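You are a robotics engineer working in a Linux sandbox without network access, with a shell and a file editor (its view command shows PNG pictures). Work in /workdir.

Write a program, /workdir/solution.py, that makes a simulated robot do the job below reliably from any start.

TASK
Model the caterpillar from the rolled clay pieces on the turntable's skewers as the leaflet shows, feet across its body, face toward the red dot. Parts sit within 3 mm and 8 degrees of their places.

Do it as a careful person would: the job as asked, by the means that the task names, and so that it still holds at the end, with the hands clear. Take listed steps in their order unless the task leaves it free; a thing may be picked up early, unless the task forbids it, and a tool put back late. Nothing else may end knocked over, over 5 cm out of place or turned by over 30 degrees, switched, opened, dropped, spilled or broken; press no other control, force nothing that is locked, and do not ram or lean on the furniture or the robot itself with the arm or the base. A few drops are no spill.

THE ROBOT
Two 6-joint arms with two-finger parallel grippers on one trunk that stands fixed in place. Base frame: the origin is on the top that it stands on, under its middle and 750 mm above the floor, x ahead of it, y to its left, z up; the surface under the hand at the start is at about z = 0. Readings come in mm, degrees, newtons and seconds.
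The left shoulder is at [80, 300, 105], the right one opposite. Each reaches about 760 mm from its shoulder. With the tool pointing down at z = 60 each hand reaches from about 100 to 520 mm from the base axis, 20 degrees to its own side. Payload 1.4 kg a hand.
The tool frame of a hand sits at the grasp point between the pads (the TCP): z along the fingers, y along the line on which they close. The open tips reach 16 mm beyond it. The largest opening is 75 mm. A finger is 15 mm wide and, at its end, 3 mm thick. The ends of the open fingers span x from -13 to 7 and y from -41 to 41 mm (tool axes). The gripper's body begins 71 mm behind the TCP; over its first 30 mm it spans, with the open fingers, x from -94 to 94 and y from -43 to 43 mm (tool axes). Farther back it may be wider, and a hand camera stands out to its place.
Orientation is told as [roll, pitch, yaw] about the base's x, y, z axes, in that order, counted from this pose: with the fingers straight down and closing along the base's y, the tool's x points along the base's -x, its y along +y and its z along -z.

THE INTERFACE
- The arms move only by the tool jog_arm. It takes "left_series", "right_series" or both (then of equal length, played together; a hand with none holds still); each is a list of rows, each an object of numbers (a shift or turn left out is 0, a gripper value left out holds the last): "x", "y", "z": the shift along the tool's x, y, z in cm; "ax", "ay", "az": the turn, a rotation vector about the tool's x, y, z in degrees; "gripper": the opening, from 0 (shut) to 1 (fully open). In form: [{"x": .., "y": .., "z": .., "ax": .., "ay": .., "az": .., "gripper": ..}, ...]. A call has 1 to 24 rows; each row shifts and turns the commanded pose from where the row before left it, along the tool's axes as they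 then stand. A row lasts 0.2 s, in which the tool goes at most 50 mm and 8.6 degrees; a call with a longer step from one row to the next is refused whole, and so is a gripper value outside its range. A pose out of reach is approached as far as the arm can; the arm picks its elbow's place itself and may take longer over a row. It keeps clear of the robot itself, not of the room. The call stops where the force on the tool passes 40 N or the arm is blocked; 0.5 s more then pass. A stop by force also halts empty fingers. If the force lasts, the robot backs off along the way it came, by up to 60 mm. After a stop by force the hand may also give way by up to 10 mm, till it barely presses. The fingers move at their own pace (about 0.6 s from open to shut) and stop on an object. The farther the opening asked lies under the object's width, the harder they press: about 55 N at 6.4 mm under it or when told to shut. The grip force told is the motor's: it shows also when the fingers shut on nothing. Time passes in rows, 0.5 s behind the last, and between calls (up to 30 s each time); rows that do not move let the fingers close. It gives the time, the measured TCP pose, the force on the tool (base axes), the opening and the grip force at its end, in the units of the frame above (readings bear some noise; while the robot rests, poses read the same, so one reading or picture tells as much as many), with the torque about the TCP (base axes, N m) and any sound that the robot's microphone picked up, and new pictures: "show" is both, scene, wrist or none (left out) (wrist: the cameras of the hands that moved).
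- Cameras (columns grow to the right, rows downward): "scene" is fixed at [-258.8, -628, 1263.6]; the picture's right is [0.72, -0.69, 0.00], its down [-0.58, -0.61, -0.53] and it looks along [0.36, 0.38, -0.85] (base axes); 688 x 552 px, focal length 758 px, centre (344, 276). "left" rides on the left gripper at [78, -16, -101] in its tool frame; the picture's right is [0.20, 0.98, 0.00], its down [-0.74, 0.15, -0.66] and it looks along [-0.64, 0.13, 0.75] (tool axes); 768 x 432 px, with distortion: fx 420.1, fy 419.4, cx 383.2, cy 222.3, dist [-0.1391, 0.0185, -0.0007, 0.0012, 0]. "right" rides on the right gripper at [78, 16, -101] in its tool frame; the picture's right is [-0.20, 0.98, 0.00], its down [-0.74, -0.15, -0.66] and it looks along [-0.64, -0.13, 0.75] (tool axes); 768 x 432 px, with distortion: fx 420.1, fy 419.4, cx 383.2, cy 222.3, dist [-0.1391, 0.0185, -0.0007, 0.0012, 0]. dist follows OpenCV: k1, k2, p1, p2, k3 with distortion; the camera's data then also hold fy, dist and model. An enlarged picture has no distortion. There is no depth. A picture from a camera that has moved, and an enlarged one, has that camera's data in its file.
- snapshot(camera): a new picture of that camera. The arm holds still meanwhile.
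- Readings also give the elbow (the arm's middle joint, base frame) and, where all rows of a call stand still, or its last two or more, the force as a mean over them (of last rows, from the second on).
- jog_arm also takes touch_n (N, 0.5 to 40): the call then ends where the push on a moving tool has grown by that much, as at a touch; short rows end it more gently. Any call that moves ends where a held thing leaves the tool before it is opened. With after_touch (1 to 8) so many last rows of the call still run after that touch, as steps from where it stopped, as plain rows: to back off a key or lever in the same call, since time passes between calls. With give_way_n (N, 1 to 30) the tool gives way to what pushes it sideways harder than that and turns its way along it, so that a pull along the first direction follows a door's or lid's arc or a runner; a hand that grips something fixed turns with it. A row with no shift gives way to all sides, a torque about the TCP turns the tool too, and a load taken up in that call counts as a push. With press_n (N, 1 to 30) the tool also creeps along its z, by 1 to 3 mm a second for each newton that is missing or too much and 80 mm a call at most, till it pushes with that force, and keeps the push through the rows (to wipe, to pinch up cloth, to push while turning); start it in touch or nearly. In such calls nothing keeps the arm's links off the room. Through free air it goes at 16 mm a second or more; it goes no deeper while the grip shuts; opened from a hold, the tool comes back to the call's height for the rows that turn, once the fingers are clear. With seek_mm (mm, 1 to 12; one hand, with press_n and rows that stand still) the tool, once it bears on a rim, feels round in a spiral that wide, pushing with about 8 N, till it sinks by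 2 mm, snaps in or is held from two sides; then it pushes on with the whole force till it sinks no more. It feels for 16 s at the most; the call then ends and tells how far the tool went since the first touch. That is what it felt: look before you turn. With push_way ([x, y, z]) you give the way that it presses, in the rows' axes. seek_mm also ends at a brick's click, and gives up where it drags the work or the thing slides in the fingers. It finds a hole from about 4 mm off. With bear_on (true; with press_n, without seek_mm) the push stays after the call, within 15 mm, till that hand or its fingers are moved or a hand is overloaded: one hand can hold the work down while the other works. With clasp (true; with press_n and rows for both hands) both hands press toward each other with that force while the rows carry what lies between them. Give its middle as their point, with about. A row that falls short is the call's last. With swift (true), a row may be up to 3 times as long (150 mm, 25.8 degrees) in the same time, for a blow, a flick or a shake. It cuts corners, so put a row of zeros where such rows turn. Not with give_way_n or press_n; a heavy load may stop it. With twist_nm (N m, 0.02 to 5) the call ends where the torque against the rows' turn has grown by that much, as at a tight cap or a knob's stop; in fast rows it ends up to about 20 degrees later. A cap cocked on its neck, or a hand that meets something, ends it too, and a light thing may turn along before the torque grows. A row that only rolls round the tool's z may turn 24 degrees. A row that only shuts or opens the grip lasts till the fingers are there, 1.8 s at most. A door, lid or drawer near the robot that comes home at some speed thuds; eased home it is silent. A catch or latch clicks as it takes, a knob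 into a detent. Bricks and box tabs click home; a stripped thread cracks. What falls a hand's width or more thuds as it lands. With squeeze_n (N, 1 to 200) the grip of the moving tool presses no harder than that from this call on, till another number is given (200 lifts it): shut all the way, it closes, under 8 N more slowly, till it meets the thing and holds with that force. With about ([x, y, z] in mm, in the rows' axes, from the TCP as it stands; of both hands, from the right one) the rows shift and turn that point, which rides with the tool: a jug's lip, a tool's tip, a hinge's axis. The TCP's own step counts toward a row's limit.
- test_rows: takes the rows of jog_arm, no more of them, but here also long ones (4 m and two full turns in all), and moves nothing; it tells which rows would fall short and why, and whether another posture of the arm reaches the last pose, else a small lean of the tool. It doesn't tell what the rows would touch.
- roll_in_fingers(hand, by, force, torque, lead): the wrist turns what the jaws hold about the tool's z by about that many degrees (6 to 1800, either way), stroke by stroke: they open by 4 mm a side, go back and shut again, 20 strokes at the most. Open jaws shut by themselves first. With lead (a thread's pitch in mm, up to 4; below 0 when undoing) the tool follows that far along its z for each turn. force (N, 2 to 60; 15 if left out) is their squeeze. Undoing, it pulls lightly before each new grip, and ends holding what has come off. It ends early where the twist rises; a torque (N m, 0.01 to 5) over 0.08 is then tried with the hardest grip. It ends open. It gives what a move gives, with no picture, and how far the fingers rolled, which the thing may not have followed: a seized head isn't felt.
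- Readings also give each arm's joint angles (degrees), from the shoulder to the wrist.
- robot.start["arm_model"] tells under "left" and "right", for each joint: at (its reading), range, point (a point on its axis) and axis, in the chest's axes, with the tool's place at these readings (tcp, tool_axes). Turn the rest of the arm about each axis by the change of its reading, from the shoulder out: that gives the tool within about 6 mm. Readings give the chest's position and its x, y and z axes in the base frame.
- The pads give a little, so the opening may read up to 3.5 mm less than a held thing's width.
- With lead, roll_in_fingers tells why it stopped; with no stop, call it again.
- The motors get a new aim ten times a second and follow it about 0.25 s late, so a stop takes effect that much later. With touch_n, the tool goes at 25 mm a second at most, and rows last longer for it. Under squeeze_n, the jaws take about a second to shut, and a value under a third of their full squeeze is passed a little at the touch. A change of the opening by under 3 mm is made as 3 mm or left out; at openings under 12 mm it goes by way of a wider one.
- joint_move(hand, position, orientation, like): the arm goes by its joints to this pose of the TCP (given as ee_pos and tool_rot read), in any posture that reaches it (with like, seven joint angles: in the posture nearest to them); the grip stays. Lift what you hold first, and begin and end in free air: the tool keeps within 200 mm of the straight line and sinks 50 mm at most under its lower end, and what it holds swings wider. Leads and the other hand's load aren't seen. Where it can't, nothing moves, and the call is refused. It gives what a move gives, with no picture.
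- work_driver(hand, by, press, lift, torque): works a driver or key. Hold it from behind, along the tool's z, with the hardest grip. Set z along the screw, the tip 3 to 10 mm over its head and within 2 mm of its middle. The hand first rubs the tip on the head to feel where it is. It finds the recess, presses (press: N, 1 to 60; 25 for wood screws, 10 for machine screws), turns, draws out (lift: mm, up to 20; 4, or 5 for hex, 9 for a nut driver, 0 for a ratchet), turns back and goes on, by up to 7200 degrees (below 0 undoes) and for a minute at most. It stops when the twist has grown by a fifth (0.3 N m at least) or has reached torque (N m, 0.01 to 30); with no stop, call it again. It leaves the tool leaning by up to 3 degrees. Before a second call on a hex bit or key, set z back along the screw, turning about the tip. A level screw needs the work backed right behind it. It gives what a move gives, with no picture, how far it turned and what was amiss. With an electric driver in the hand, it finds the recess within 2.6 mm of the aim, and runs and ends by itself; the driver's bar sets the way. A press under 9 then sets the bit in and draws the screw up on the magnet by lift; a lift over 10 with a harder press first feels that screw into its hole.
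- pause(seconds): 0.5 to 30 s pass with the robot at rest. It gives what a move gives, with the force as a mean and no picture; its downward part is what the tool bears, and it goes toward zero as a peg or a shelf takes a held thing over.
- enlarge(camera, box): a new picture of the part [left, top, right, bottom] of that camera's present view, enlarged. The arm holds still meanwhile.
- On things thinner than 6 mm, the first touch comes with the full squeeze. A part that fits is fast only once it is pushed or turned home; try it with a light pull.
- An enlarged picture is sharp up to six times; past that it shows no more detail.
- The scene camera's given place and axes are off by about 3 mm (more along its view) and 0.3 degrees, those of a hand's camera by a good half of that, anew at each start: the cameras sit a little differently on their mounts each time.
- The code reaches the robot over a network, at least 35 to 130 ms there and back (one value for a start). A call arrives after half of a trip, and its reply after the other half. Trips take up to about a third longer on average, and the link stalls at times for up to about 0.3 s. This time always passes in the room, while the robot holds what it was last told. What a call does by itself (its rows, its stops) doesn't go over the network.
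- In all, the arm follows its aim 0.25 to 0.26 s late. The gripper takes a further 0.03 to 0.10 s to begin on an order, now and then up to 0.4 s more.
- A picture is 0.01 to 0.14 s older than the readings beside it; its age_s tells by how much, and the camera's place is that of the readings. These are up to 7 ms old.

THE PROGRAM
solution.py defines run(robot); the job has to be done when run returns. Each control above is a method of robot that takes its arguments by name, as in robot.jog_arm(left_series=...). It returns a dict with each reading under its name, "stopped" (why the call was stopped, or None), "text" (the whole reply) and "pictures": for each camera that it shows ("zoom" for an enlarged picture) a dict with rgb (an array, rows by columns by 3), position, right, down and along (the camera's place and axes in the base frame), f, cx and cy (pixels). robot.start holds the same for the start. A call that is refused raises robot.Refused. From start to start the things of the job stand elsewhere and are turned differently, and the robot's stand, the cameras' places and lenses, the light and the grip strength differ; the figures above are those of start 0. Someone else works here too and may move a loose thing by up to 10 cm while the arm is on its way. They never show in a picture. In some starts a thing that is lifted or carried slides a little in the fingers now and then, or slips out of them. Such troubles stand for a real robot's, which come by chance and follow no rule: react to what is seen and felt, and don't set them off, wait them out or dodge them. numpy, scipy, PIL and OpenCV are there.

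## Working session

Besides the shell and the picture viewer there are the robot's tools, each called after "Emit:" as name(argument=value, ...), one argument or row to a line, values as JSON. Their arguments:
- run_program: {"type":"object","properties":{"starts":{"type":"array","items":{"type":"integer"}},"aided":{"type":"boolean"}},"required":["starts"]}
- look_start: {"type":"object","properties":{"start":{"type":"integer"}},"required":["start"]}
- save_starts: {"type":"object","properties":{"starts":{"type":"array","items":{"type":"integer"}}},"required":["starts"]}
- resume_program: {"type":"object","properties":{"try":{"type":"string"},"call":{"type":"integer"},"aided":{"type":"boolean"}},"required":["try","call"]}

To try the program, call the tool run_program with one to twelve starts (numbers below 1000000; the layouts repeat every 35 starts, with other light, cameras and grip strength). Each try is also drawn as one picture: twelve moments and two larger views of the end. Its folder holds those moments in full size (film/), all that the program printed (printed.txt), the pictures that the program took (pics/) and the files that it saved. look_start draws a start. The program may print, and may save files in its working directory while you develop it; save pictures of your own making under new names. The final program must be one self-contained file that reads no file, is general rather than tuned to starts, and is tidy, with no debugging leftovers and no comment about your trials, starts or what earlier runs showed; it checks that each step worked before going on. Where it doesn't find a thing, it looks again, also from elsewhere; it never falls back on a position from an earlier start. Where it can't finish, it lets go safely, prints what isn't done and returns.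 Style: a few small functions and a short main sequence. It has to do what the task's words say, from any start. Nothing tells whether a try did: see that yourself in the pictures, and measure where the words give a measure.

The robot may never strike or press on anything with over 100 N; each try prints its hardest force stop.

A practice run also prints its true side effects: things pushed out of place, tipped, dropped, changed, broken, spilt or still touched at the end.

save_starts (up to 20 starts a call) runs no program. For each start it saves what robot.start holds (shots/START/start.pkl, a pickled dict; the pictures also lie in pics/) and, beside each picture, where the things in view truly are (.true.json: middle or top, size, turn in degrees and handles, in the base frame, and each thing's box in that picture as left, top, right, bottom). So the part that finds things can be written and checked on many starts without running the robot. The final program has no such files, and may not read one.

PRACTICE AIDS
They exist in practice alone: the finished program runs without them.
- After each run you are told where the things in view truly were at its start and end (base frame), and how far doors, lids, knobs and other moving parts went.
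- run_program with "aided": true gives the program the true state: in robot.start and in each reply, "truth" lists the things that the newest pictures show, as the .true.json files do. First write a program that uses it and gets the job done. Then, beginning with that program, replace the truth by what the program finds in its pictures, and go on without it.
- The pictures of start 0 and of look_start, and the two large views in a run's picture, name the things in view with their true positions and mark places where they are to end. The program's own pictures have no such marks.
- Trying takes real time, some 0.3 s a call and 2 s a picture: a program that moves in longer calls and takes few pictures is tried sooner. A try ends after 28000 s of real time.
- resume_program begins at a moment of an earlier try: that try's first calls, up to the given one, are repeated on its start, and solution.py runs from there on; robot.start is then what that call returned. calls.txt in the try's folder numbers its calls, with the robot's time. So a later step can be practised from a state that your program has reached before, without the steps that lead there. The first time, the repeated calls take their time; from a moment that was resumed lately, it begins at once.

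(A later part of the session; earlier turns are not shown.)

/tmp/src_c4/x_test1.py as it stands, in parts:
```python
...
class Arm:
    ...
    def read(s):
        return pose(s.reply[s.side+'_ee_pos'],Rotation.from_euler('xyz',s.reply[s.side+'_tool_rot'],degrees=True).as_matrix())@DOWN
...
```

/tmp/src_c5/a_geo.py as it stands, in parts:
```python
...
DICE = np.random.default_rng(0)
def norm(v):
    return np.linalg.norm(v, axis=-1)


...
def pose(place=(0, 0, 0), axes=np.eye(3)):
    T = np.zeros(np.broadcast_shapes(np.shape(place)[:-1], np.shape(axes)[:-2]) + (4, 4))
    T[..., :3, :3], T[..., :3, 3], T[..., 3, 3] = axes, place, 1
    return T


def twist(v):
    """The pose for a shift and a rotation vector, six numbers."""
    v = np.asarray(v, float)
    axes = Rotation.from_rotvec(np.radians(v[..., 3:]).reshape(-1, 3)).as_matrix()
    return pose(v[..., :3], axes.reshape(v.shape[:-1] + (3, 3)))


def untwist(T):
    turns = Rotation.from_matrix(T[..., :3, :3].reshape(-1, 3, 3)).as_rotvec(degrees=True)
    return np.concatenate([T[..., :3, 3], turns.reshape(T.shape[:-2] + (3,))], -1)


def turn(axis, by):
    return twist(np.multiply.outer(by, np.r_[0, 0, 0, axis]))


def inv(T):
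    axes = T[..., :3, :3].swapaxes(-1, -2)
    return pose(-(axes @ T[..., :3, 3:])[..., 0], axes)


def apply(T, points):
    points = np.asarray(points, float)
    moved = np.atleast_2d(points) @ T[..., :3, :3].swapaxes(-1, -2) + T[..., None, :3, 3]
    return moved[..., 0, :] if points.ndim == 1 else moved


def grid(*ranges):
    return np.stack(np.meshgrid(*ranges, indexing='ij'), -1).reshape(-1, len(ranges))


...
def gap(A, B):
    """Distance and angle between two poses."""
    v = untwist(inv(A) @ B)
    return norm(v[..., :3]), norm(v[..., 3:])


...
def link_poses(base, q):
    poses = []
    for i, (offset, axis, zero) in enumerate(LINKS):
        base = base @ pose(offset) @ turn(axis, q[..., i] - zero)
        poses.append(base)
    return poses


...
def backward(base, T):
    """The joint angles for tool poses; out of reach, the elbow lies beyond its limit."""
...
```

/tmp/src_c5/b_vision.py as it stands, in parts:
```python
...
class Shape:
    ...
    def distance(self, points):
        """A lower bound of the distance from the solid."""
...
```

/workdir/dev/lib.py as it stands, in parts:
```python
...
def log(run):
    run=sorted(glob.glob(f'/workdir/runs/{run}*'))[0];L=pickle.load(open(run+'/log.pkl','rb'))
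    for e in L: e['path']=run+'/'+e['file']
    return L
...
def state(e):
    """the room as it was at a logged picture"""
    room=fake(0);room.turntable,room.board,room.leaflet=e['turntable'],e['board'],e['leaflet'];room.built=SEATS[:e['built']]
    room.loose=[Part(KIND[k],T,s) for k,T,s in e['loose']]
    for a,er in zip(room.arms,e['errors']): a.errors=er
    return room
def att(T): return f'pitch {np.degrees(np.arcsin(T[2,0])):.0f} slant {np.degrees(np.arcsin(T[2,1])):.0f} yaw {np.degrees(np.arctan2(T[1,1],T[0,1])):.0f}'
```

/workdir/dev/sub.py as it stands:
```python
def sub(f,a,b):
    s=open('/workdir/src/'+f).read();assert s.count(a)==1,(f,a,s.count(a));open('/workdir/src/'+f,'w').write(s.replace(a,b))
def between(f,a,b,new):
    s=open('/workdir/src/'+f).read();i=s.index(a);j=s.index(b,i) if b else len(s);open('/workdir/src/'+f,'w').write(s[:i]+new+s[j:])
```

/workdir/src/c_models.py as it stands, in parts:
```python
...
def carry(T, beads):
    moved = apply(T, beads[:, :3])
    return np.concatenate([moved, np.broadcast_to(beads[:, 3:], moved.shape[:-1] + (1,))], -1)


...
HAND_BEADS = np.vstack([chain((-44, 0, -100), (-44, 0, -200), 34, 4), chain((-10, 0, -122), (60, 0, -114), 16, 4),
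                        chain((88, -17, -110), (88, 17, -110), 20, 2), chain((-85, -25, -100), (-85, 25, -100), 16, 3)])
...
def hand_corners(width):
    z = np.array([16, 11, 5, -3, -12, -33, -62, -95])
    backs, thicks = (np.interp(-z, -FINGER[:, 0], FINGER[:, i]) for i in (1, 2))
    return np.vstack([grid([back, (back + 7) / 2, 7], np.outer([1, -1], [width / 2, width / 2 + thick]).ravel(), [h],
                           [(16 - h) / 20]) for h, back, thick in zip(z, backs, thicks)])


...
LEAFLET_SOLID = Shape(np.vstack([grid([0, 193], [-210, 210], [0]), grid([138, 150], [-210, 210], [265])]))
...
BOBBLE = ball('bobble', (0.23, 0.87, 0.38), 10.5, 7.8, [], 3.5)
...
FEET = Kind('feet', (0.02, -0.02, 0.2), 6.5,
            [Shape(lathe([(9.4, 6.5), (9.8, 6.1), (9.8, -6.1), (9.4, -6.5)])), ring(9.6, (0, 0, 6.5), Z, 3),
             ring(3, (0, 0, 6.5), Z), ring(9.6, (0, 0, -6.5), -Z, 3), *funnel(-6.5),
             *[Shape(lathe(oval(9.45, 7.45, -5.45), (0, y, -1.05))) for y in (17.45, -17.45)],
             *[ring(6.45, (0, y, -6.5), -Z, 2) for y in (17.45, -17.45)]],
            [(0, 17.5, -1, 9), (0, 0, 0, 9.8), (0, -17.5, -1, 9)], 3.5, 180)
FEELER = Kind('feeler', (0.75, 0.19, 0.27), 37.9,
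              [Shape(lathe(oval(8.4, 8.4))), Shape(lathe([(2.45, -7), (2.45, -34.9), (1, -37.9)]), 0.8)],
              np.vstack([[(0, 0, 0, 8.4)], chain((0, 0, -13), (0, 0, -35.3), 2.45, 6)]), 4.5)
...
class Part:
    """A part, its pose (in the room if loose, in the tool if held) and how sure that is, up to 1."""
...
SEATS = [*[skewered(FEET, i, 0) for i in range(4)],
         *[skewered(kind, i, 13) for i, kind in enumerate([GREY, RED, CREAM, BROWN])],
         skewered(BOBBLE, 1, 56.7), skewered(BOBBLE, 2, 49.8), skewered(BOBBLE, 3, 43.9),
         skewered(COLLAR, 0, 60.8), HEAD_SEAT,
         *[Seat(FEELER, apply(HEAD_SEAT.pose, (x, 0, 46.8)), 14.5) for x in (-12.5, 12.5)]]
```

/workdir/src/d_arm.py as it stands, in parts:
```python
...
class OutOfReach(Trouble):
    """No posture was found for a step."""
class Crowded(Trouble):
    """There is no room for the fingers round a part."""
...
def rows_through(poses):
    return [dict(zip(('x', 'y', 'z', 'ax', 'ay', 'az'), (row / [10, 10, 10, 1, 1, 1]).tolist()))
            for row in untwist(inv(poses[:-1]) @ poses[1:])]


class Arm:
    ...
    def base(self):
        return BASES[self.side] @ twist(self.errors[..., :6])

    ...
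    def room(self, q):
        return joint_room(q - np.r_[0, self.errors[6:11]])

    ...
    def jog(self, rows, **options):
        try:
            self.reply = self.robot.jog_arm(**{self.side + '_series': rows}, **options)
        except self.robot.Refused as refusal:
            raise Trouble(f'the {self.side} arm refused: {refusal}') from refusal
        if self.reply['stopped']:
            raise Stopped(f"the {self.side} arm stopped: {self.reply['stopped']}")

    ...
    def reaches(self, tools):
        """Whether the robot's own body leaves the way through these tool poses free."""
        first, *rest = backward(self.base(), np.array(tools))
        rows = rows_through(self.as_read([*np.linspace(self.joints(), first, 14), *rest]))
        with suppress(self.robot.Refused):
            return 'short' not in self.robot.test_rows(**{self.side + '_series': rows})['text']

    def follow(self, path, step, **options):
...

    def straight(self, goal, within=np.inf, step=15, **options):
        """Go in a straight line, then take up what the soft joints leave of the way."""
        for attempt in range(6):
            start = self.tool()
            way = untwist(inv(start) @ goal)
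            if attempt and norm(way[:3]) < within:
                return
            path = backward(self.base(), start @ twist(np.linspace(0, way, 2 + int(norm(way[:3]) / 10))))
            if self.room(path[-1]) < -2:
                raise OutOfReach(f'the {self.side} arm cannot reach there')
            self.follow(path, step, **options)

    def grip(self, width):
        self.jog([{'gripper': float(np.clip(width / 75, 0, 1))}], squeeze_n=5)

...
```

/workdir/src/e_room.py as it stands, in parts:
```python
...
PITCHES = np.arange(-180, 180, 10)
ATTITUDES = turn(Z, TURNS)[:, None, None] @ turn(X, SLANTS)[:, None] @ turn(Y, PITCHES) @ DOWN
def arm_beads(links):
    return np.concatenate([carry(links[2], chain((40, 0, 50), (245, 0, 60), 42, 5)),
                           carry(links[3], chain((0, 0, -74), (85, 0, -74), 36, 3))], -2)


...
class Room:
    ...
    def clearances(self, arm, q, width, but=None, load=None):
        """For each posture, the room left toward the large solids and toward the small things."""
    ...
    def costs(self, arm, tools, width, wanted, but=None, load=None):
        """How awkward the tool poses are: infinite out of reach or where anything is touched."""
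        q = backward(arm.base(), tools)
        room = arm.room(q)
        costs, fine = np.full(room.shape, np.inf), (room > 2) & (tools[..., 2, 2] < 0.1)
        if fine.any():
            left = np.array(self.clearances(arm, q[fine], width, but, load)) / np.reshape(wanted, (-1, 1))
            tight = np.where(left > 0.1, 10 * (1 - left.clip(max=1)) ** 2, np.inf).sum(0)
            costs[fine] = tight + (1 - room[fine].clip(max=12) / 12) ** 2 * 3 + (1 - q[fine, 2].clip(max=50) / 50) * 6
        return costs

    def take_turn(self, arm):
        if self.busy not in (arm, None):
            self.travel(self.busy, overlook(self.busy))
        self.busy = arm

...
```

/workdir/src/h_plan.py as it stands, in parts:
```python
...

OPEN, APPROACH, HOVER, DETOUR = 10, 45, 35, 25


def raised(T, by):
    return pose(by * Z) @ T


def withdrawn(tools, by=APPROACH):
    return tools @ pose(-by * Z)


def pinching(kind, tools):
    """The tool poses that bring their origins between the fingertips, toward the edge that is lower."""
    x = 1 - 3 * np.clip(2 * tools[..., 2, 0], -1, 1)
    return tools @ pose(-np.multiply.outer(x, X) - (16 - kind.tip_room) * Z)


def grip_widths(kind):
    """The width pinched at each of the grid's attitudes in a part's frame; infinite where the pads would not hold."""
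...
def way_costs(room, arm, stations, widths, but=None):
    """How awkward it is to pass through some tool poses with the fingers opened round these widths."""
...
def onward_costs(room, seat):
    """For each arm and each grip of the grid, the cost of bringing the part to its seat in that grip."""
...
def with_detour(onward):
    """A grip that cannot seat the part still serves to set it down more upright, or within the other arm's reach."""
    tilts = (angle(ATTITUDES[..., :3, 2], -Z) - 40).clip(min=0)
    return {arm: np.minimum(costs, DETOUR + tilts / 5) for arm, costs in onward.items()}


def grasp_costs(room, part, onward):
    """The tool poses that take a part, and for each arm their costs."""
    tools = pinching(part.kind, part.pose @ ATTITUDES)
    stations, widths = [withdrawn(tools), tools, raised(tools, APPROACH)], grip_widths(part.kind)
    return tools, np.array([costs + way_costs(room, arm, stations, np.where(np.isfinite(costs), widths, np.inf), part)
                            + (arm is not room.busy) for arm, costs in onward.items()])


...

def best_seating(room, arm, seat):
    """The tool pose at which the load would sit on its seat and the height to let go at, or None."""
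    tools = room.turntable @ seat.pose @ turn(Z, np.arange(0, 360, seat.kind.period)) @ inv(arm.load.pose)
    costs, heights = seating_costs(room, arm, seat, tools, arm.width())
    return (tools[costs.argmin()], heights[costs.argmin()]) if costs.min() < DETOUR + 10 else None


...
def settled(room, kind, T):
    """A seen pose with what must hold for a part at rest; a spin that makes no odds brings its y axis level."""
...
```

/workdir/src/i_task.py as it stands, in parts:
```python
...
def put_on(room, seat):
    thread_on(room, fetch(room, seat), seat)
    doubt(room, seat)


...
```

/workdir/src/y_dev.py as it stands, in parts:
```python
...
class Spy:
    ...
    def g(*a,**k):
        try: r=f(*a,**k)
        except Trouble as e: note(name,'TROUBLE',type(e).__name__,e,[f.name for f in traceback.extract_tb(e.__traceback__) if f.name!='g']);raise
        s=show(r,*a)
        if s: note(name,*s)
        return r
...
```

View /workdir/viz/m.png

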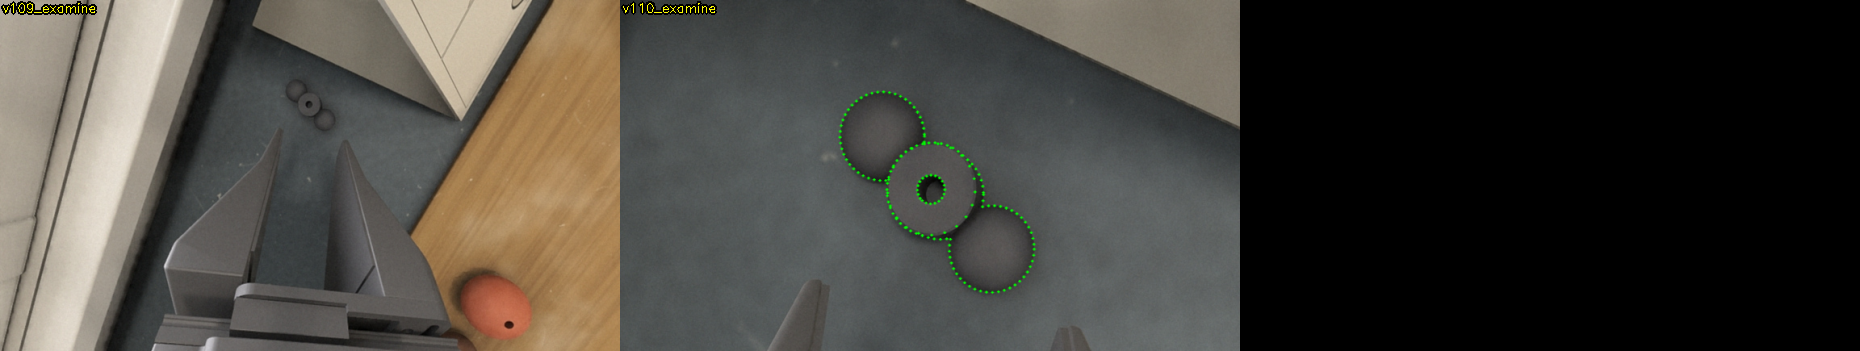

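```bash
cd /workdir && cp -r src /tmp/src_c6 && cat > /tmp/e1.py <<'E'
exec(open('/workdir/dev/sub.py').read())
between('d_arm.py','    def straight(self','    def grip(self','''    def straight(self, goal, within=np.inf, **options):
        """Go in a straight line, then take up what the soft joints leave of the way; if held up, stop pushing."""
        way = untwist(inv(self.tool()) @ goal)
        path = backward(self.base(), self.tool() @ twist(np.linspace(0, way, 2 + int(norm(way[:3]) / 10))))
        if self.room(path[-1]) < -2:
            raise OutOfReach(f'the {self.side} arm cannot reach there')
        self.follow(path, 15, **options)
        lead = np.zeros(3)
        for _ in range(5):
            miss = apply(inv(self.tool()), goal[:3, 3])
            lead += miss
            if norm(miss) < within or norm(lead) > 6.5:
                break
            self.jog(rows_through(pose([0 * miss, miss])), **options)
        if norm(miss) > max(within, 2.5):
            self.jog(rows_through(pose([lead, 0 * lead])))

''')
sub('h_plan.py',"OPEN, APPROACH, HOVER, DETOUR = 10, 45, 35, 25\n","""OPEN, APPROACH, HOVER, DETOUR = 10, 45, 35, 25
# Where there is no room for a square pinch: a skewed one, in which the part rights itself, or a shallow one.
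PINCHES = [pose(), *turn(X, [10, -10, 18, -18]), *pose(np.outer([-3.5, -6.5], Z))]
""")
between('h_plan.py','def grasp_costs','def best_seating','''def grasp_costs(room, part, onward, pinch=PINCHES[0]):
    """The tool poses that take a part, and for each arm their costs."""
    tools = pinching(part.kind, part.pose @ ATTITUDES @ pinch)
    stations, widths = [withdrawn(tools), tools, raised(tools, APPROACH)], grip_widths(part.kind)
    return tools, np.array([costs + way_costs(room, arm, stations, np.where(np.isfinite(costs), widths, np.inf), part)
                            + (arm is not room.busy) for arm, costs in onward.items()])


def best_grasp(room, part, onward):
    """The arm, tool pose and pinched width of the best way to take a part that the robot finds in reach."""
    for pinch in PINCHES:
        tools, costs = grasp_costs(room, part, onward, pinch)
        costs += DICE.uniform(0, 0.5, costs.shape)
        for _ in range(40):
            best = np.unravel_index(costs.argmin(), costs.shape)
            if np.isinf(costs[best]):
                break
            arm, tool = list(onward)[best[0]], tools[best[1:]]
            room.take_turn(arm)
            if arm.reaches([withdrawn(tool), tool, raised(tool, APPROACH)]):
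                return arm, tool, grip_widths(part.kind)[best[1:]]
            costs[best[0]] += 100 / (gap(tools, tool)[1] + 0.01)
    raise Crowded(f'no way to take the {part.kind.name}')


''')
E
python3 /tmp/e1.py; cat > /tmp/p3.py <<'E'
exec(open('/workdir/dev/lib.py').read())
def probe(room,p,seat):
    room.loose=[q for q in room.loose if gap(q.pose,p.pose)[0]>20]
    on=with_detour(onward_costs(room,seat))
    for pinch in PINCHES:
        t=time.time();tools,c=grasp_costs(room,p,on,pinch);b=np.unravel_index(c.argmin(),c.shape);print(untwist(pinch),c.min().round(1),np.isfinite(c).sum(),b[0],att(tools[b[1:]]),round(time.time()-t,1))
L=log('019_start19');e=L[110];room=state(e)
probe(room,Part(FEET,settled(room,FEET,e['fits'][-1][3])),SEATS[3])
room.turntable=pose([376,-156,46])@turn(Z,-90);room.board=pose([356,-156,0]);room.leaflet=room.board@pose([170,0,0]);room.loose=[]
probe(room,Part(FEET,pose([662,130,6.5])@turn(Z,85)),SEATS[3])
L=log('019_start7');e=[e for e in L if e['tag']=='examine' and e['fits'] and e['fits'][-1][0]=='feeler' and e['fits'][-1][4]>.6][-1];room=state(e)
p=Part(FEELER,settled(room,FEELER,e['fits'][-1][3]));print(p.pose,room.board[:3,3])
probe(room,p,SEATS[14])
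E
python3 /tmp/p3.py; grep -n "feeler" runs/019_start7/dev.txt | grep -v "survey" | cut -c1-190 | sed -n '1,50p'
```

```text
[0. 0. 0. 0. 0. 0.] inf 0 0 pitch 0 slant -45 yaw 161 0.0
[ 0.  0.  0. 10.  0.  0.] inf 0 0 pitch 0 slant -35 yaw 161 0.0
[ -0.  -0.  -0. -10.   0.   0.] inf 0 0 pitch 0 slant -55 yaw 161 0.0
[ 0.  0.  0. 18.  0.  0.] inf 0 0 pitch 0 slant -27 yaw 161 0.0
[ -0.  -0.  -0. -18.   0.   0.] inf 0 0 pitch 0 slant -63 yaw 161 0.0
[-0.  -0.  -3.5  0.   0.   0. ] inf 0 0 pitch 0 slant -45 yaw 161 0.0
[-0.  -0.  -6.5  0.   0.   0. ] inf 0 0 pitch 0 slant -45 yaw 161 0.0
[0. 0. 0. 0. 0. 0.] 27.4 1 0 pitch -40 slant 0 yaw 85 0.0
[ 0.  0.  0. 10.  0.  0.] inf 0 0 pitch 0 slant -35 yaw 175 0.0
[ -0.  -0.  -0. -10.   0.   0.] inf 0 0 pitch 0 slant -55 yaw 175 0.0
[ 0.  0.  0. 18.  0.  0.] inf 0 0 pitch 0 slant -27 yaw 175 0.0
[ -0.  -0.  -0. -18.   0.   0.] inf 0 0 pitch 0 slant -63 yaw 175 0.0
[-0.  -0.  -3.5  0.   0.   0. ] 26.2 1 0 pitch -40 slant 0 yaw 85 0.0
[-0.  -0.  -6.5  0.   0.   0. ] 26.1 1 0 pitch -40 slant 0 yaw 85 0.0
[[   0.04   -0.96   -0.26  176.31]
 [   0.15    0.27   -0.95 -186.55]
 [   0.99    0.      0.16    8.39]
 [   0.      0.      0.      1.  ]] [348.45 -54.36  -0.  ]
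[0. 0. 0. 0. 0. 0.] inf 0 0 pitch 81 slant -6 yaw 120 0.4
[ 0.  0.  0. 10.  0.  0.] 45.4 1 0 pitch -28 slant -4 yaw -50 0.4
[ -0.  -0.  -0. -10.   0.   0.] inf 0 0 pitch 81 slant -7 yaw 110 0.4
[ 0.  0.  0. 18.  0.  0.] 43.7 2 0 pitch -29 slant 2 yaw -53 0.4
[ -0.  -0.  -0. -18.   0.   0.] inf 0 0 pitch 81 slant -8 yaw 102 0.4
[-0.  -0.  -3.5  0.   0.   0. ] 34.6 27 1 pitch -6 slant -20 yaw -159 0.4
[-0.  -0.  -6.5  0.   0.   0. ] 27.7 83 1 pitch -24 slant -20 yaw -159 0.4
206:[434 t597 v125]    examine feeler q0.99 m0 at [ 176.8 -186.2    7.8] tilt 79 moved [ 0.8 -0.2 -0.6] 78.8 true [186.0, -169.0, 6.0] 81 -9.0
207:[434 t597 v125] best_grasp TROUBLE Crowded no way to take the feeler ['best_grasp']
312:[635 t819 v177]    examine feeler q1.00 m0 at [ 177.7 -186.1   10.3] tilt 77 moved [0.9 0.1 1.9] 77.1 true [186.0, -169.0, 6.0] 81 -9.0
313:[635 t819 v177] best_grasp TROUBLE Crowded no way to take the feeler ['best_grasp']
314:[635 t819 v177] make_room TROUBLE Trouble the feeler is out of reach ['make_room']
315:[635 t819 v177] put_on TROUBLE Trouble the feeler is out of reach ['put_on', 'fetch', 'make_room']
319:[664 t863 v191]    inspect feeler q0.28 m0 at [365.4  16.  188.9] tilt 1 moved [1.1 0.6 0.4] 1.1 true [186.0, -169.0, 6.0] 81 -9.0
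320:[664 t863 v191] inspect feeler False None
324:[670 t871 v195]    examine feeler q1.00 m0 at [ 176.4 -185.9    9.8] tilt 77 moved [0.4 2.1 1.4] 77.1 true [186.0, -169.0, 6.0] 81 -9.0
325:[670 t871 v195] best_grasp TROUBLE Crowded no way to take the feeler ['best_grasp']
326:[670 t871 v195] make_room TROUBLE Trouble the feeler is out of reach ['make_room']
327:[670 t871 v195] put_on TROUBLE Trouble the feeler is out of reach ['put_on', 'fetch', 'make_room']
331:[699 t916 v209]    inspect feeler q0.28 m0 at [366.   13.8 188.2] tilt 0 moved [ 1.3 -2.1  0. ] 0.1 true [186.0, -169.0, 6.0] 81 -9.0
332:[699 t916 v209] inspect feeler False None
336:[705 t925 v213]    examine feeler q1.00 m0 at [ 177.5 -186.6    8.4] tilt 79 moved [-0.5 -0.6  0. ] 79.5 true [186.0, -169.0, 6.0] 81 -9.0
337:[705 t925 v213] best_grasp TROUBLE Crowded no way to take the feeler ['best_grasp']
338:[705 t925 v213] make_room TROUBLE Trouble the feeler is out of reach ['make_room']
339:[705 t925 v213] put_on TROUBLE Trouble the feeler is out of reach ['put_on', 'fetch', 'make_room']
343:[734 t969 v227]    inspect feeler q0.42 m0 at [363.6  20.7 187.7] tilt 9 moved [-0.2  5.  -0.3] 8.8 true [186.0, -169.0, 6.0] 81 -9.0
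344:[734 t969 v227] inspect feeler False None
348:[740 t977 v231]    examine feeler q1.00 m0 at [ 176.6 -186.6    8.2] tilt 81 moved [ 0.6 -0.6 -0.2] 80.8 true [186.0, -169.0, 6.0] 81 -9.0
349:[740 t977 v231] best_grasp TROUBLE Crowded no way to take the feeler ['best_grasp']
350:[740 t977 v231] make_room TROUBLE Trouble the feeler is out of reach ['make_room']
351:[740 t977 v231] put_on TROUBLE Trouble the feeler is out of reach ['put_on', 'fetch', 'make_room']
355:[769 t1022 v245]    inspect feeler q0.27 m0 at [365.9  15.9 188.1] tilt 0 moved [1.2 0.  0.2] 0.2 true [186.0, -169.0, 6.0] 81 -9.0
356:[769 t1022 v245] inspect feeler False None
360:[775 t1031 v249]    examine feeler q0.99 m0 at [ 177.6 -186.5    7. ] tilt 81 moved [-0.4 -0.5 -1.4] 80.6 true [186.0, -169.0, 6.0] 81 -9.0
361:[775 t1031 v249] best_grasp TROUBLE Crowded no way to take the feeler ['best_grasp']
362:[775 t1031 v249] make_room TROUBLE Trouble the feeler is out of reach ['make_room']
363:[775 t1031 v249] put_on TROUBLE Trouble the feeler is out of reach ['put_on', 'fetch', 'make_room']
367:[804 t1075 v263]    inspect feeler q0.20 m0 at [367.9  18.  188.2] tilt 0 moved [3.9 2.4 0.7] 0.2 true [186.0, -169.0, 6.0] 81 -9.0
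368:[804 t1075 v263] inspect feeler False None
372:[810 t1084 v267]    examine feeler q1.00 m0 at [ 177.9 -186.2    8.3] tilt 81 moved [-0.1 -0.2 -0.1] 80.8 true [186.0, -169.0, 6.0] 81 -9.0
373:[810 t1084 v267] best_grasp TROUBLE Crowded no way to take the feeler ['best_grasp']
374:[810 t1084 v267] make_room TROUBLE Trouble the feeler is out of reach ['make_room']
375:[810 t1084 v267] put_on TROUBLE Trouble the feeler is out of reach ['put_on', 'fetch', 'make_room']
379:[839 t1127 v281]    inspect feeler q0.16 m0 at [364.1  16.1 187.5] tilt 1 moved [-0.3  0.   0. ] 0.7 true [186.0, -169.0, 6.0] 81 -9.0
380:[839 t1127 v281] inspect feeler False None
384:[845 t1136 v285]    examine feeler q0.91 m0 at [ 177.2 -188.4   21.1] tilt 74 moved [-0.8 -2.4 12.7] 74.0 true [186.0, -169.0, 6.0] 81 -9.0
385:[845 t1136 v285] best_grasp feeler 6.8 right pitch -1 slant 1 17.0
386:[849 t1148 v286]    approach feeler q0.85 m0 at [ 176.2 -189.    16.7] tilt 77 moved [-0.9 -0.5 -1.7] 6.5 true [186.0, -169.0, 6.0] 81 -9.0
389:[859 t1159 v286] put_on TROUBLE Trouble the fingers missed the feeler ['put_on', 'fetch', 'take_up', 'grasp']
393:[890 t1209 v301]    inspect feeler q0.21 m0 at [365.   17.1 187.7] tilt 0 moved [1.4 1.6 0.2] 0.1 true [186.0, -169.0, 6.0] 81 -10.0
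394:[890 t1209 v301] inspect feeler False None
398:[896 t1217 v305]    examine feeler q1.00 m0 at [ 176.5 -186.1   11.5] tilt 79 moved [ 0.5 -0.1  3.1] 78.6 true [186.0, -169.0, 6.0] 81 -10.0
399:[896 t1217 v305] best_grasp TROUBLE Crowded no way to take the feeler ['best_grasp']
400:[896 t1217 v305] make_room TROUBLE Trouble the feeler is out of reach ['make_room']
401:[896 t1217 v305] put_on TROUBLE Trouble the feeler is out of reach ['put_on', 'fetch', 'make_room']
405:[925 t1264 v319]    inspect feeler q0.24 m0 at [365.7  16.2 188.2] tilt 1 moved [1.2 0.3 0.2] 1.0 true [186.0, -169.0, 6.0] 81 -10.0
406:[925 t1264 v319] inspect feeler False None
```

```bash
cd /workdir && cat > /tmp/p2.py <<'E'
exec(open('/workdir/dev/lib.py').read())
np.set_printoptions(precision=1)
L=log('019_start19');e=L[110];room=state(e)
p=Part(FEET,e['fits'][-1][3]);p.pose=settled(room,FEET,p.pose)
room.loose=[q for q in room.loose if gap(q.pose,p.pose)[0]>20]
w=grip_widths(FEET);arm=room.arms[0]
for pinch in [*PINCHES,turn(Z,15),turn(Z,-15)]:
    print(untwist(pinch))
    tools=pinching(FEET,p.pose@ATTITUDES@pinch)
    q=backward(arm.base(),tools);r=arm.room(q);ok=np.isfinite(w)&(r>2)&(tools[...,2,2]<-.6)
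    for i in zip(*np.nonzero(ok)):
        T=tools[i];qq=backward(arm.base(),T);links=link_poses(arm.base(),qq[None]);
        groups={'beads':carry(T,HAND_BEADS)+[0,0,0,6],'arm':arm_beads(links)[0]+[0,0,0,6],'tips':carry(T,hand_corners(30))[:60],'body':carry(T,hand_corners(30))[60:]}
        print('  ',att(T),{k:(round((g[:,2]-g[:,3]).min(),1),round((LEAFLET_SOLID.distance(apply(inv(room.leaflet),g[:,:3]))-g[:,3]).min(),1)) for k,g in groups.items()})
E
python3 /tmp/p2.py | sed 's/np.float64//g'
```

```text
[0. 0. 0. 0. 0. 0.]
   pitch -50 slant 0 yaw 71 {'beads': ((-5.1), (3.8)), 'arm': ((116.3), (28.8)), 'tips': ((2.0), (16.8)), 'body': ((31.0), (-1.0))}
   pitch -40 slant 0 yaw 71 {'beads': ((20.3), (-4.5)), 'arm': ((132.4), (17.8)), 'tips': ((1.9), (14.4)), 'body': ((37.0), (-8.1))}
   pitch -30 slant 0 yaw 71 {'beads': ((44.6), (-12.8)), 'arm': ((143.4), (6.0)), 'tips': ((2.0), (12.2)), 'body': ((42.0), (-14.9))}
[ 0.  0.  0. 10.  0.  0.]
   pitch -50 slant -6 yaw 153 {'beads': ((-8.2), (-47.6)), 'arm': ((114.5), (-70.1)), 'tips': ((-0.0), (10.5)), 'body': ((27.3), (-54.7))}
   pitch -40 slant -8 yaw 154 {'beads': ((16.7), (-58.4)), 'arm': ((130.3), (-65.6)), 'tips': ((-0.5), (13.4)), 'body': ((32.6), (-42.0))}
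   pitch -50 slant -6 yaw 63 {'beads': ((-8.2), (23.2)), 'arm': ((114.5), (59.9)), 'tips': ((-0.0), (20.4)), 'body': ((27.3), (13.0))}
   pitch -40 slant -8 yaw 64 {'beads': ((16.7), (14.9)), 'arm': ((130.3), (47.6)), 'tips': ((-0.5), (19.5)), 'body': ((32.6), (5.8))}
   pitch -30 slant -9 yaw 66 {'beads': ((40.4), (6.5)), 'arm': ((141.1), (37.9)), 'tips': ((-0.7), (17.1)), 'body': ((37.0), (-1.3))}
[ -0.  -0.  -0. -10.   0.   0.]
   pitch 20 slant 9 yaw -23 {'beads': ((55.8), (-56.6)), 'arm': ((115.4), (-76.2)), 'tips': ((-1.0), (-1.2)), 'body': ((26.1), (-53.6))}
   pitch 30 slant 9 yaw -24 {'beads': ((35.2), (-59.3)), 'arm': ((96.1), (-77.7)), 'tips': ((-0.7), (-2.7)), 'body': ((14.6), (-55.2))}
   pitch 40 slant 8 yaw -26 {'beads': ((12.7), (-63.8)), 'arm': ((72.5), (-81.8)), 'tips': ((-0.5), (-3.9)), 'body': ((-5.3), (-59.7))}
   pitch 50 slant 6 yaw -27 {'beads': ((-10.7), (-70.0)), 'arm': ((45.6), (-88.9)), 'tips': ((-2.5), (-4.0)), 'body': ((-24.8), (-52.4))}
   pitch -50 slant 6 yaw 78 {'beads': ((-8.2), (-15.8)), 'arm': ((114.5), (9.4)), 'tips': ((-0.0), (12.0)), 'body': ((27.3), (-14.6))}
   pitch -40 slant 8 yaw 77 {'beads': ((16.7), (-23.8)), 'arm': ((130.3), (-15.9)), 'tips': ((-0.5), (9.8)), 'body': ((32.6), (-21.5))}
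   pitch -30 slant 9 yaw 76 {'beads': ((40.4), (-31.8)), 'arm': ((141.1), (-27.8)), 'tips': ((-0.7), (7.8)), 'body': ((37.0), (-29.5))}
[ 0.  0.  0. 18.  0.  0.]
   pitch -50 slant -11 yaw 147 {'beads': ((-12.3), (-46.4)), 'arm': ((110.6), (-40.1)), 'tips': ((-1.5), (10.3)), 'body': ((23.8), (-45.6))}
   pitch -40 slant -14 yaw 149 {'beads': ((11.7), (-45.0)), 'arm': ((125.7), (-44.9)), 'tips': ((-2.2), (13.5)), 'body': ((28.4), (-37.6))}
   pitch -30 slant -16 yaw 151 {'beads': ((34.8), (-36.5)), 'arm': ((135.9), (-38.9)), 'tips': ((-2.7), (17.3)), 'body': ((32.3), (-22.5))}
   pitch -20 slant -17 yaw 154 {'beads': ((56.0), (-29.9)), 'arm': ((140.5), (-6.9)), 'tips': ((-3.2), (20.7)), 'body': ((34.9), (-6.6))}
   pitch -10 slant -18 yaw 157 {'beads': ((75.1), (-25.5)), 'arm': ((140.1), (25.4)), 'tips': ((-3.1), (24.4)), 'body': ((37.0), (10.3))}
   pitch -0 slant -18 yaw 161 {'beads': ((73.5), (-23.3)), 'arm': ((134.6), (52.8)), 'tips': ((-2.4), (28.0)), 'body': ((38.4), (26.1))}
   pitch -50 slant -11 yaw 57 {'beads': ((-12.3), (38.3)), 'arm': ((110.6), (75.9)), 'tips': ((-1.5), (21.2)), 'body': ((23.8), (24.4))}
   pitch -40 slant -14 yaw 59 {'beads': ((11.7), (29.9)), 'arm': ((125.7), (67.4)), 'tips': ((-2.2), (20.8)), 'body': ((28.4), (17.0))}
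[ -0.  -0.  -0. -18.   0.   0.]
   pitch -20 slant 17 yaw -13 {'beads': ((56.0), (-19.7)), 'arm': ((140.5), (23.3)), 'tips': ((-3.2), (15.2)), 'body': ((34.9), (-27.7))}
   pitch -10 slant 18 yaw -16 {'beads': ((75.1), (-31.5)), 'arm': ((140.1), (-9.3)), 'tips': ((-3.1), (10.0)), 'body': ((37.0), (-42.6))}
   pitch 0 slant 18 yaw -19 {'beads': ((73.5), (-31.8)), 'arm': ((134.6), (-41.2)), 'tips': ((-2.4), (5.6)), 'body': ((38.4), (-45.4))}
   pitch 10 slant 18 yaw -23 {'beads': ((64.2), (-44.8)), 'arm': ((124.4), (-54.1)), 'tips': ((-3.1), (2.1)), 'body': ((29.9), (-50.0))}
   pitch 20 slant 17 yaw -26 {'beads': ((49.1), (-45.9)), 'arm': ((109.7), (-51.4)), 'tips': ((-3.2), (-0.6)), 'body': ((20.9), (-55.9))}
   pitch 30 slant 16 yaw -29 {'beads': ((29.0), (-48.6)), 'arm': ((90.9), (-51.7)), 'tips': ((-2.7), (-2.3)), 'body': ((8.1), (-41.3))}
   pitch 40 slant 14 yaw -31 {'beads': ((7.2), (-53.7)), 'arm': ((67.8), (-54.6)), 'tips': ((-2.2), (-3.9)), 'body': ((-11.0), (-46.8))}
   pitch 50 slant 11 yaw -33 {'beads': ((-15.3), (-59.2)), 'arm': ((41.7), (-59.6)), 'tips': ((-5.0), (-4.2)), 'body': ((-29.7), (-51.9))}
   pitch -50 slant 11 yaw 85 {'beads': ((-12.3), (-25.3)), 'arm': ((110.6), (12.3)), 'tips': ((-1.5), (8.6)), 'body': ((23.8), (-24.9))}
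   pitch -40 slant 14 yaw 82 {'beads': ((11.7), (-38.9)), 'arm': ((125.7), (-16.9)), 'tips': ((-2.2), (6.6)), 'body': ((28.4), (-35.4))}
   pitch -30 slant 16 yaw 80 {'beads': ((34.8), (-46.6)), 'arm': ((135.9), (-49.4)), 'tips': ((-2.7), (4.7)), 'body': ((32.3), (-43.4))}
[-0.  -0.  -3.5  0.   0.   0. ]
   pitch -50 slant 0 yaw 71 {'beads': ((-2.9), (4.7)), 'arm': ((118.5), (29.8)), 'tips': ((4.2), (17.7)), 'body': ((33.2), (-0.1))}
   pitch -40 slant 0 yaw 71 {'beads': ((23.0), (-3.7)), 'arm': ((135.1), (18.7)), 'tips': ((4.6), (15.2)), 'body': ((39.7), (-7.3))}
   pitch -30 slant 0 yaw 71 {'beads': ((47.6), (-12.2)), 'arm': ((146.5), (6.7)), 'tips': ((5.0), (12.7)), 'body': ((45.0), (-14.3))}
[-0.  -0.  -6.5  0.   0.   0. ]
   pitch -50 slant 0 yaw 71 {'beads': ((-0.9), (5.4)), 'arm': ((120.4), (30.6)), 'tips': ((6.1), (18.4)), 'body': ((35.2), (0.6))}
   pitch -40 slant 0 yaw 71 {'beads': ((25.3), (-3.1)), 'arm': ((137.4), (19.4)), 'tips': ((6.9), (15.8)), 'body': ((42.0), (-6.7))}
   pitch -30 slant 0 yaw 71 {'beads': ((50.2), (-11.7)), 'arm': ((149.1), (7.2)), 'tips': ((7.6), (13.2)), 'body': ((47.6), (-13.8))}
[ 0.  0.  0.  0.  0. 15.]
   pitch -48 slant 11 yaw 61 {'beads': ((-6.3), (-14.5)), 'arm': ((115.0), (16.0)), 'tips': ((-1.5), (10.9)), 'body': ((25.3), (-21.0))}
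   pitch -38 slant 10 yaw 59 {'beads': ((19.4), (-23.0)), 'arm': ((131.4), (5.0)), 'tips': ((-1.0), (8.8)), 'body': ((32.2), (-27.5))}
   pitch -29 slant 7 yaw 57 {'beads': ((43.8), (-30.9)), 'arm': ((142.6), (-6.8)), 'tips': ((-0.4), (6.8)), 'body': ((38.2), (-33.8))}
[ -0.  -0.  -0.   0.   0. -15.]
   pitch -48 slant -11 yaw 80 {'beads': ((-6.3), (25.6)), 'arm': ((115.0), (42.3)), 'tips': ((-1.5), (21.3)), 'body': ((25.3), (18.9))}
   pitch -38 slant -10 yaw 82 {'beads': ((19.4), (17.2)), 'arm': ((131.4), (31.6)), 'tips': ((-1.0), (21.4)), 'body': ((32.2), (15.4))}
   pitch -29 slant -7 yaw 84 {'beads': ((43.8), (8.8)), 'arm': ((142.6), (20.0)), 'tips': ((-0.4), (19.6)), 'body': ((38.2), (8.5))}
```

```bash
cd /workdir && cat > /tmp/e1.py <<'E'
exec(open('/workdir/dev/sub.py').read())
between('h_plan.py',"# Where there is no room for a square","\n\n\ndef raised","""# Where there is no room for a square pinch: shallow ones, and skewed ones in which the part rights itself.
SQUARE, MAKESHIFT = np.zeros((1, 6)), np.vstack([grid([0], [0], [-3.5, -6.5], [0], [0], [0]),
                                                 grid([0], [0], [-2.5], [-10, 0, 10], [0], [-12, 0, 12])])""")
between('h_plan.py','def grasp_costs','def best_seating','''def grasp_costs(room, part, onward, pinches=SQUARE):
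    """The tool poses that take a part, and for each arm their costs."""
    pinches = pinches[:, None, None, None]
    tools = pinching(part.kind, part.pose @ ATTITUDES @ twist(pinches))
    stations, widths = [withdrawn(tools), tools, raised(tools, APPROACH)], grip_widths(part.kind)
    return tools, np.array([costs + way_costs(room, arm, stations, np.where(np.isfinite(costs), widths, np.inf), part)
                            + abs(pinches) @ [0, 0, 1.5, 0.3, 0, 0.3] + (arm is not room.busy)
                            for arm, costs in onward.items()])


def best_grasp(room, part, onward):
    """The arm, tool pose and pinched width of the best way to take a part that the robot finds in reach."""
    for pinches in SQUARE, MAKESHIFT:
        tools, costs = grasp_costs(room, part, onward, pinches)
        costs += DICE.uniform(0, 0.5, costs.shape)
        for _ in range(60):
            best = np.unravel_index(costs.argmin(), costs.shape)
            if np.isinf(costs[best]):
                break
            arm, tool = list(onward)[best[0]], tools[best[1:]]
            room.take_turn(arm)
            if arm.reaches([withdrawn(tool), tool, raised(tool, APPROACH)]):
                return arm, tool, grip_widths(part.kind)[best[2:]]
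            costs[best[0]] += 100 / (gap(tools, tool)[1] + 0.01)
    raise Crowded(f'no way to take the {part.kind.name}')


''')
E
python3 /tmp/e1.py; cat > /tmp/p3.py <<'E'
exec(open('/workdir/dev/lib.py').read())
import resource
def probe(room,p,seat):
    room.loose=[q for q in room.loose if gap(q.pose,p.pose)[0]>20]
    on=with_detour(onward_costs(room,seat))
    for pinch in SQUARE,MAKESHIFT:
        t=time.time();tools,c=grasp_costs(room,p,on,pinch);b=np.unravel_index(c.argmin(),c.shape);print(pinch[b[1]],c.min().round(1),np.isfinite(c).sum(),b[0],att(tools[b[1:]]),round(time.time()-t,1),resource.getrusage(0).ru_maxrss//1024)
L=log('019_start19');e=L[110];room=state(e)
probe(room,Part(FEET,settled(room,FEET,e['fits'][-1][3])),SEATS[3])
room.turntable=pose([376,-156,46])@turn(Z,-90);room.board=pose([356,-156,0]);room.leaflet=room.board@pose([170,0,0]);room.loose=[]
probe(room,Part(FEET,pose([662,130,6.5])@turn(Z,85)),SEATS[3])
L=log('019_start7');e=[e for e in L if e['tag']=='examine' and e['fits'] and e['fits'][-1][0]=='feeler' and e['fits'][-1][4]>.6][-1];room=state(e)
p=Part(FEELER,settled(room,FEELER,e['fits'][-1][3]));print(p.pose,room.board[:3,3])
probe(room,p,SEATS[14])
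E
python3 /tmp/p3.py
```

```text
[0. 0. 0. 0. 0. 0.] inf 0 0 pitch 0 slant -45 yaw 161 0.0 110
[  0.    0.   -2.5   0.    0.  -12. ] 20.8 3 0 pitch -29 slant -6 yaw 81 0.1 140
[0. 0. 0. 0. 0. 0.] 27.4 1 0 pitch -40 slant 0 yaw 85 0.0 140
[ 0.   0.  -2.5  0.   0.   0. ] 30.0 7 0 pitch -40 slant 0 yaw 85 0.1 148
[[   0.04   -0.96   -0.26  176.31]
 [   0.15    0.27   -0.95 -186.55]
 [   0.99    0.      0.16    8.39]
 [   0.      0.      0.      1.  ]] [348.45 -54.36  -0.  ]
[0. 0. 0. 0. 0. 0.] inf 0 0 pitch 81 slant -6 yaw 120 0.3 165
[ 0.   0.  -6.5  0.   0.   0. ] 37.5 180 1 pitch -24 slant -20 yaw -159 4.6 539
```

```bash
cd /workdir && cat > /tmp/e1.py <<'E'
exec(open('/workdir/dev/sub.py').read())
sub('e_room.py',"""            left = np.array(self.clearances(arm, q[fine], width, but, load)) / np.reshape(wanted, (-1, 1))
""","""            batches = np.array_split(q[fine], fine.sum() // 1000 + 1)
            left = np.hstack([self.clearances(arm, batch, width, but, load) for batch in batches]) / np.reshape(wanted, (-1, 1))
""")
E
python3 /tmp/e1.py; python3 /tmp/p3.py | tail -1; cat > /tmp/p4.py <<'E'
exec(open('/workdir/dev/lib.py').read())
np.set_printoptions(precision=0)
L=log('019_start37');e=L[225];room=state(e)
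for k in (8,9,10):
    room.built=SEATS[:k];on=onward_costs(room,SEATS[k])
    for arm,c in on.items(): print(k,arm.side,c.min((0,1))[6:31])
print(PITCHES[6:31])
for tilt in (53,75,97,119,141,164):
    print(tilt,np.array([grasp_costs(room,Part(BOBBLE,pose([240,80,20.3])@turn(Z,a)@turn(Y,tilt)),on)[1].min() for a in range(0,360,30)]))
E
python3 /tmp/p4.py
```

```text
[ 0.   0.  -6.5  0.   0.   0. ] 37.5 180 1 pitch -24 slant -20 yaw -159 4.1 221
8 left [inf inf inf inf inf inf inf 14.  7.  5.  8. inf inf inf  8.  5.  5.  4.  7. inf inf inf inf inf inf]
8 right [inf inf inf inf inf inf inf 14.  7.  4.  2.  2.  1.  2.  4.  5.  5.  5.  8. 14. inf inf inf inf inf]
9 left [inf inf inf inf inf inf inf 13.  7.  9. inf inf inf inf  9.  5.  6.  5.  8. inf inf inf inf inf inf]
9 right [inf inf inf inf inf inf inf 14.  7.  4.  2.  1.  1.  2.  3.  5.  5.  5.  8. inf inf inf inf inf inf]
10 left [inf inf inf inf inf inf inf 14. 13. inf inf inf inf inf inf  9.  5.  9. inf inf inf inf inf inf inf]
10 right [inf inf inf inf inf inf inf 13.  7.  4.  2.  1.  1.  2.  3.  4.  5.  4.  4.  7. inf inf inf inf inf]
[-120 -110 -100  -90  -80  -70  -60  -50  -40  -30  -20  -10    0   10   20   30   40   50   60   70   80   90  100  110  120]
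53 [ 5. 20. inf 14.  6.  4.  2. 16. inf  7.  5.  5.]
75 [ 5. inf inf 15.  6.  5.  5. 17. inf  7.  8.  5.]
97 [inf inf inf 17. 10.  5.  5. 11. inf 14. inf  9.]
119 [inf inf inf inf inf  9.  9. inf inf inf inf inf]
141 [inf inf inf inf inf inf inf inf inf inf inf inf]
164 [inf inf inf inf inf inf inf inf inf inf inf inf]
```

```bash
cd /workdir && grep -h "STOP" runs/01[4-9]*/dev.txt | sed 's/^\[[^]]*\]//' | cut -c1-150| sort | uniq -c | sort -rn | head; grep -h -B1 -A3 "STOP" runs/019_start12/dev.txt | cut -c1-200 | head -60
```

```text
      6  STOP stopped in row 1 (right hand): the held thing left the tool; the commanded pose is now the measured one
      2  STOP stopped in row 4 (right hand): the held thing left the tool; the commanded pose is now the measured one
      1  STOP stopped in row 7 (left hand): the held thing left the tool; the commanded pose is now the measured one
      1  STOP stopped in row 5 (right hand): the held thing left the tool; the commanded pose is now the measured one
      1  STOP stopped in row 4 (left hand): the held thing left the tool; the commanded pose is now the measured one
      1  STOP stopped in row 3 (right hand): the held thing left the tool; the commanded pose is now the measured one
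      1  STOP stopped in row 2 (right hand): the force on the tool changed by as much as was asked; the commanded pose now lies on the row's line, as far alon
      1  STOP stopped in row 2 (left hand): the held thing left the tool; the commanded pose is now the measured one
      1  STOP stopped in row 1 (left hand): the held thing left the tool; the commanded pose is now the measured one
[404 t538 v120] put_on TROUBLE Trouble the brown ball has slipped ['put_on', 'fetch', 'take_up', 'measure_load']
[405 t540 v120] STOP stopped in row 1 (left hand): the held thing left the tool; the commanded pose is now the measured one
[405 t540 v120] recover TROUBLE Stopped the left arm stopped: stopped in row 1 (left hand): the held thing left the tool; the commanded pose is now the measured one ['recover', 'back_off', 'straight',
[433 t576 v132] survey 8 colla 0.69 [ 364 -106] bobbl 0.67 [ 328 -250] feele 0.66 [ 226 -224] feele 0.65 [ 352 -326] bobbl 0.63 [ 314 -148] head 0.61 [ 458 -232] bobbl 0.57 [ 260 -318] brown 0.56 [298
[435 t587 v133] sight_turntable [-0.6 -1.4  0.8 -0.2 -0.2  0. ]
--
[598 t812 v179]       straight 1 2 err [ 0.6 -0.5  0.4] 0.5deg F [0.4 0.6 0.1] 49.6
[600 t815 v179] STOP stopped in row 4 (left hand): the held thing left the tool; the commanded pose is now the measured one
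[600 t815 v179] put_on TROUBLE Stopped the left arm stopped: stopped in row 4 (left hand): the held thing left the tool; the commanded pose is now the measured one ['put_on', 'fetch', 'take_up', 'stra
[628 t853 v191] survey 4 colla 0.69 [ 364 -106] feele 0.66 [ 228 -224] feele 0.63 [ 354 -324] head 0.62 [ 460 -232]
[630 t866 v192] sight_turntable [ 0.1  1.3  0.4  0.1  0.2 -0. ]
--
[650 t898 v197] best_seating pitch -30 slant 0 2.0
[651 t902 v197] STOP stopped in row 7 (left hand): the held thing left the tool; the commanded pose is now the measured one
[651 t902 v197] put_on TROUBLE Stopped the left arm stopped: stopped in row 7 (left hand): the held thing left the tool; the commanded pose is now the measured one ['put_on', 'thread_on', 'travel', 'f
[679 t938 v209] survey 4 colla 0.69 [382 -76] feele 0.67 [ 226 -224] feele 0.66 [ 352 -326] head 0.59 [ 458 -232]
[681 t952 v210] sight_turntable [-1.5  0.3  0.7  0.2  0.2  0.3]
--
[742 t1053 v224]       straight 1 6 err [ 1.   0.6 -0.6] 0.2deg F [0.9 0.6 0.8] 61.8
[744 t1058 v224] STOP stopped in row 4 (right hand): the held thing left the tool; the commanded pose is now the measured one
[744 t1058 v224] put_on TROUBLE Stopped the right arm stopped: stopped in row 4 (right hand): the held thing left the tool; the commanded pose is now the measured one ['put_on', 'fetch', 'take_up', 's
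[770 t1094 v235] survey 3 feele 0.67 [ 226 -224] feele 0.65 [ 352 -324] head 0.62 [ 660 -256]
[772 t1105 v236] sight_turntable [ 0.3 -0.3 -0.2  0.2  0.1  0. ]
```

```bash
cd /workdir && for f in runs/01[4-9]*/dev.txt; do n=$(grep -c "left the tool\|has slipped" $f); m=$(grep -c "put_on.*DONE" $f); echo "$f $n $m"; done; sed -n '/\[39[0-9] /,/\[405 /p' runs/019_start12/dev.txt | cut -c1-200; tail -30 runs/019_start12/printed.txt | cut -c1-200
```

```text
runs/014_start10/dev.txt 0 0
runs/014_start7/dev.txt 2 0
runs/015_start14/dev.txt 0 15
runs/015_start2/dev.txt 1 15
runs/015_start4/dev.txt 3 11
runs/015_start7/dev.txt 0 9
runs/017_start14/dev.txt 0 0
runs/018_start14/dev.txt 1 0
runs/019_start12/dev.txt 9 15
runs/019_start19/dev.txt 0 3
runs/019_start37/dev.txt 3 11
runs/019_start4/dev.txt 8 12
runs/019_start7/dev.txt 0 14
[390 t514 v115] sight_turntable [ 0.8 -1.7  0.1 -0.  -0.1 -0.1]
[391 t514 v116]    inspect feet q0.82 m1 at [349.6  -7.1  51.9] tilt 0 moved [ 0.2  0.  -0.8] 0.6 true [360.0, -16.0, 53.0] 0 -89.0
[391 t514 v116] inspect feet True [-0.   0.2 -0.8 -0.2  0.2 -0.6]
[394 t520 v118]    examine brown ball q1.00 m1 at [304.3 436.7  23.6] tilt 0 moved [ 0.3 -1.3 -0.8] 0.9 true [323.0, 427.0, 25.0] 0 146.0
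[394 t520 v118] best_grasp brown ball 4.4 left pitch -20 slant 8 34.0
[398 t531 v119]    approach brown ball q1.00 m1 at [302.  437.4  24.6] tilt 3 moved [-2.3  0.7  0.2] 3.2 true [323.0, 427.0, 25.0] 0 146.0
[400 t534 v119]       straight 2 2 err [-0.6  0.9 -1.5] 0.5deg F [ 0.7 -0.6 -0.1] 45.1
[401 t535 v119]       straight 1 1 err [-0.9 -0.3 -0.3] 0.3deg F [ 0.2 -0.2 -0.3] 45.1
[404 t538 v120]    measure_load brown ball q0.14 m0 at [301.6 439.8  68.2] tilt 1 moved [1.  3.4 2.1] 3.7 true [314.0, 420.0, 27.0] 45 145.0
[404 t538 v120] put_on TROUBLE Trouble the brown ball has slipped ['put_on', 'fetch', 'take_up', 'measure_load']
[405 t540 v120] STOP stopped in row 1 (left hand): the held thing left the tool; the commanded pose is now the measured one
the brown ball has slipped; looking again
the left arm stopped: stopped in row 1 (left hand): the held thing left the tool; the commanded pose is now the measured one; looking again
the left arm stopped: stopped in row 4 (left hand): the held thing left the tool; the commanded pose is now the measured one; looking again
the left arm stopped: stopped in row 7 (left hand): the held thing left the tool; the commanded pose is now the measured one; looking again
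the right arm stopped: stopped in row 4 (right hand): the held thing left the tool; the commanded pose is now the measured one; looking again
The caterpillar is done.
built 15 t 1399.5 calls 962 pics 287
```

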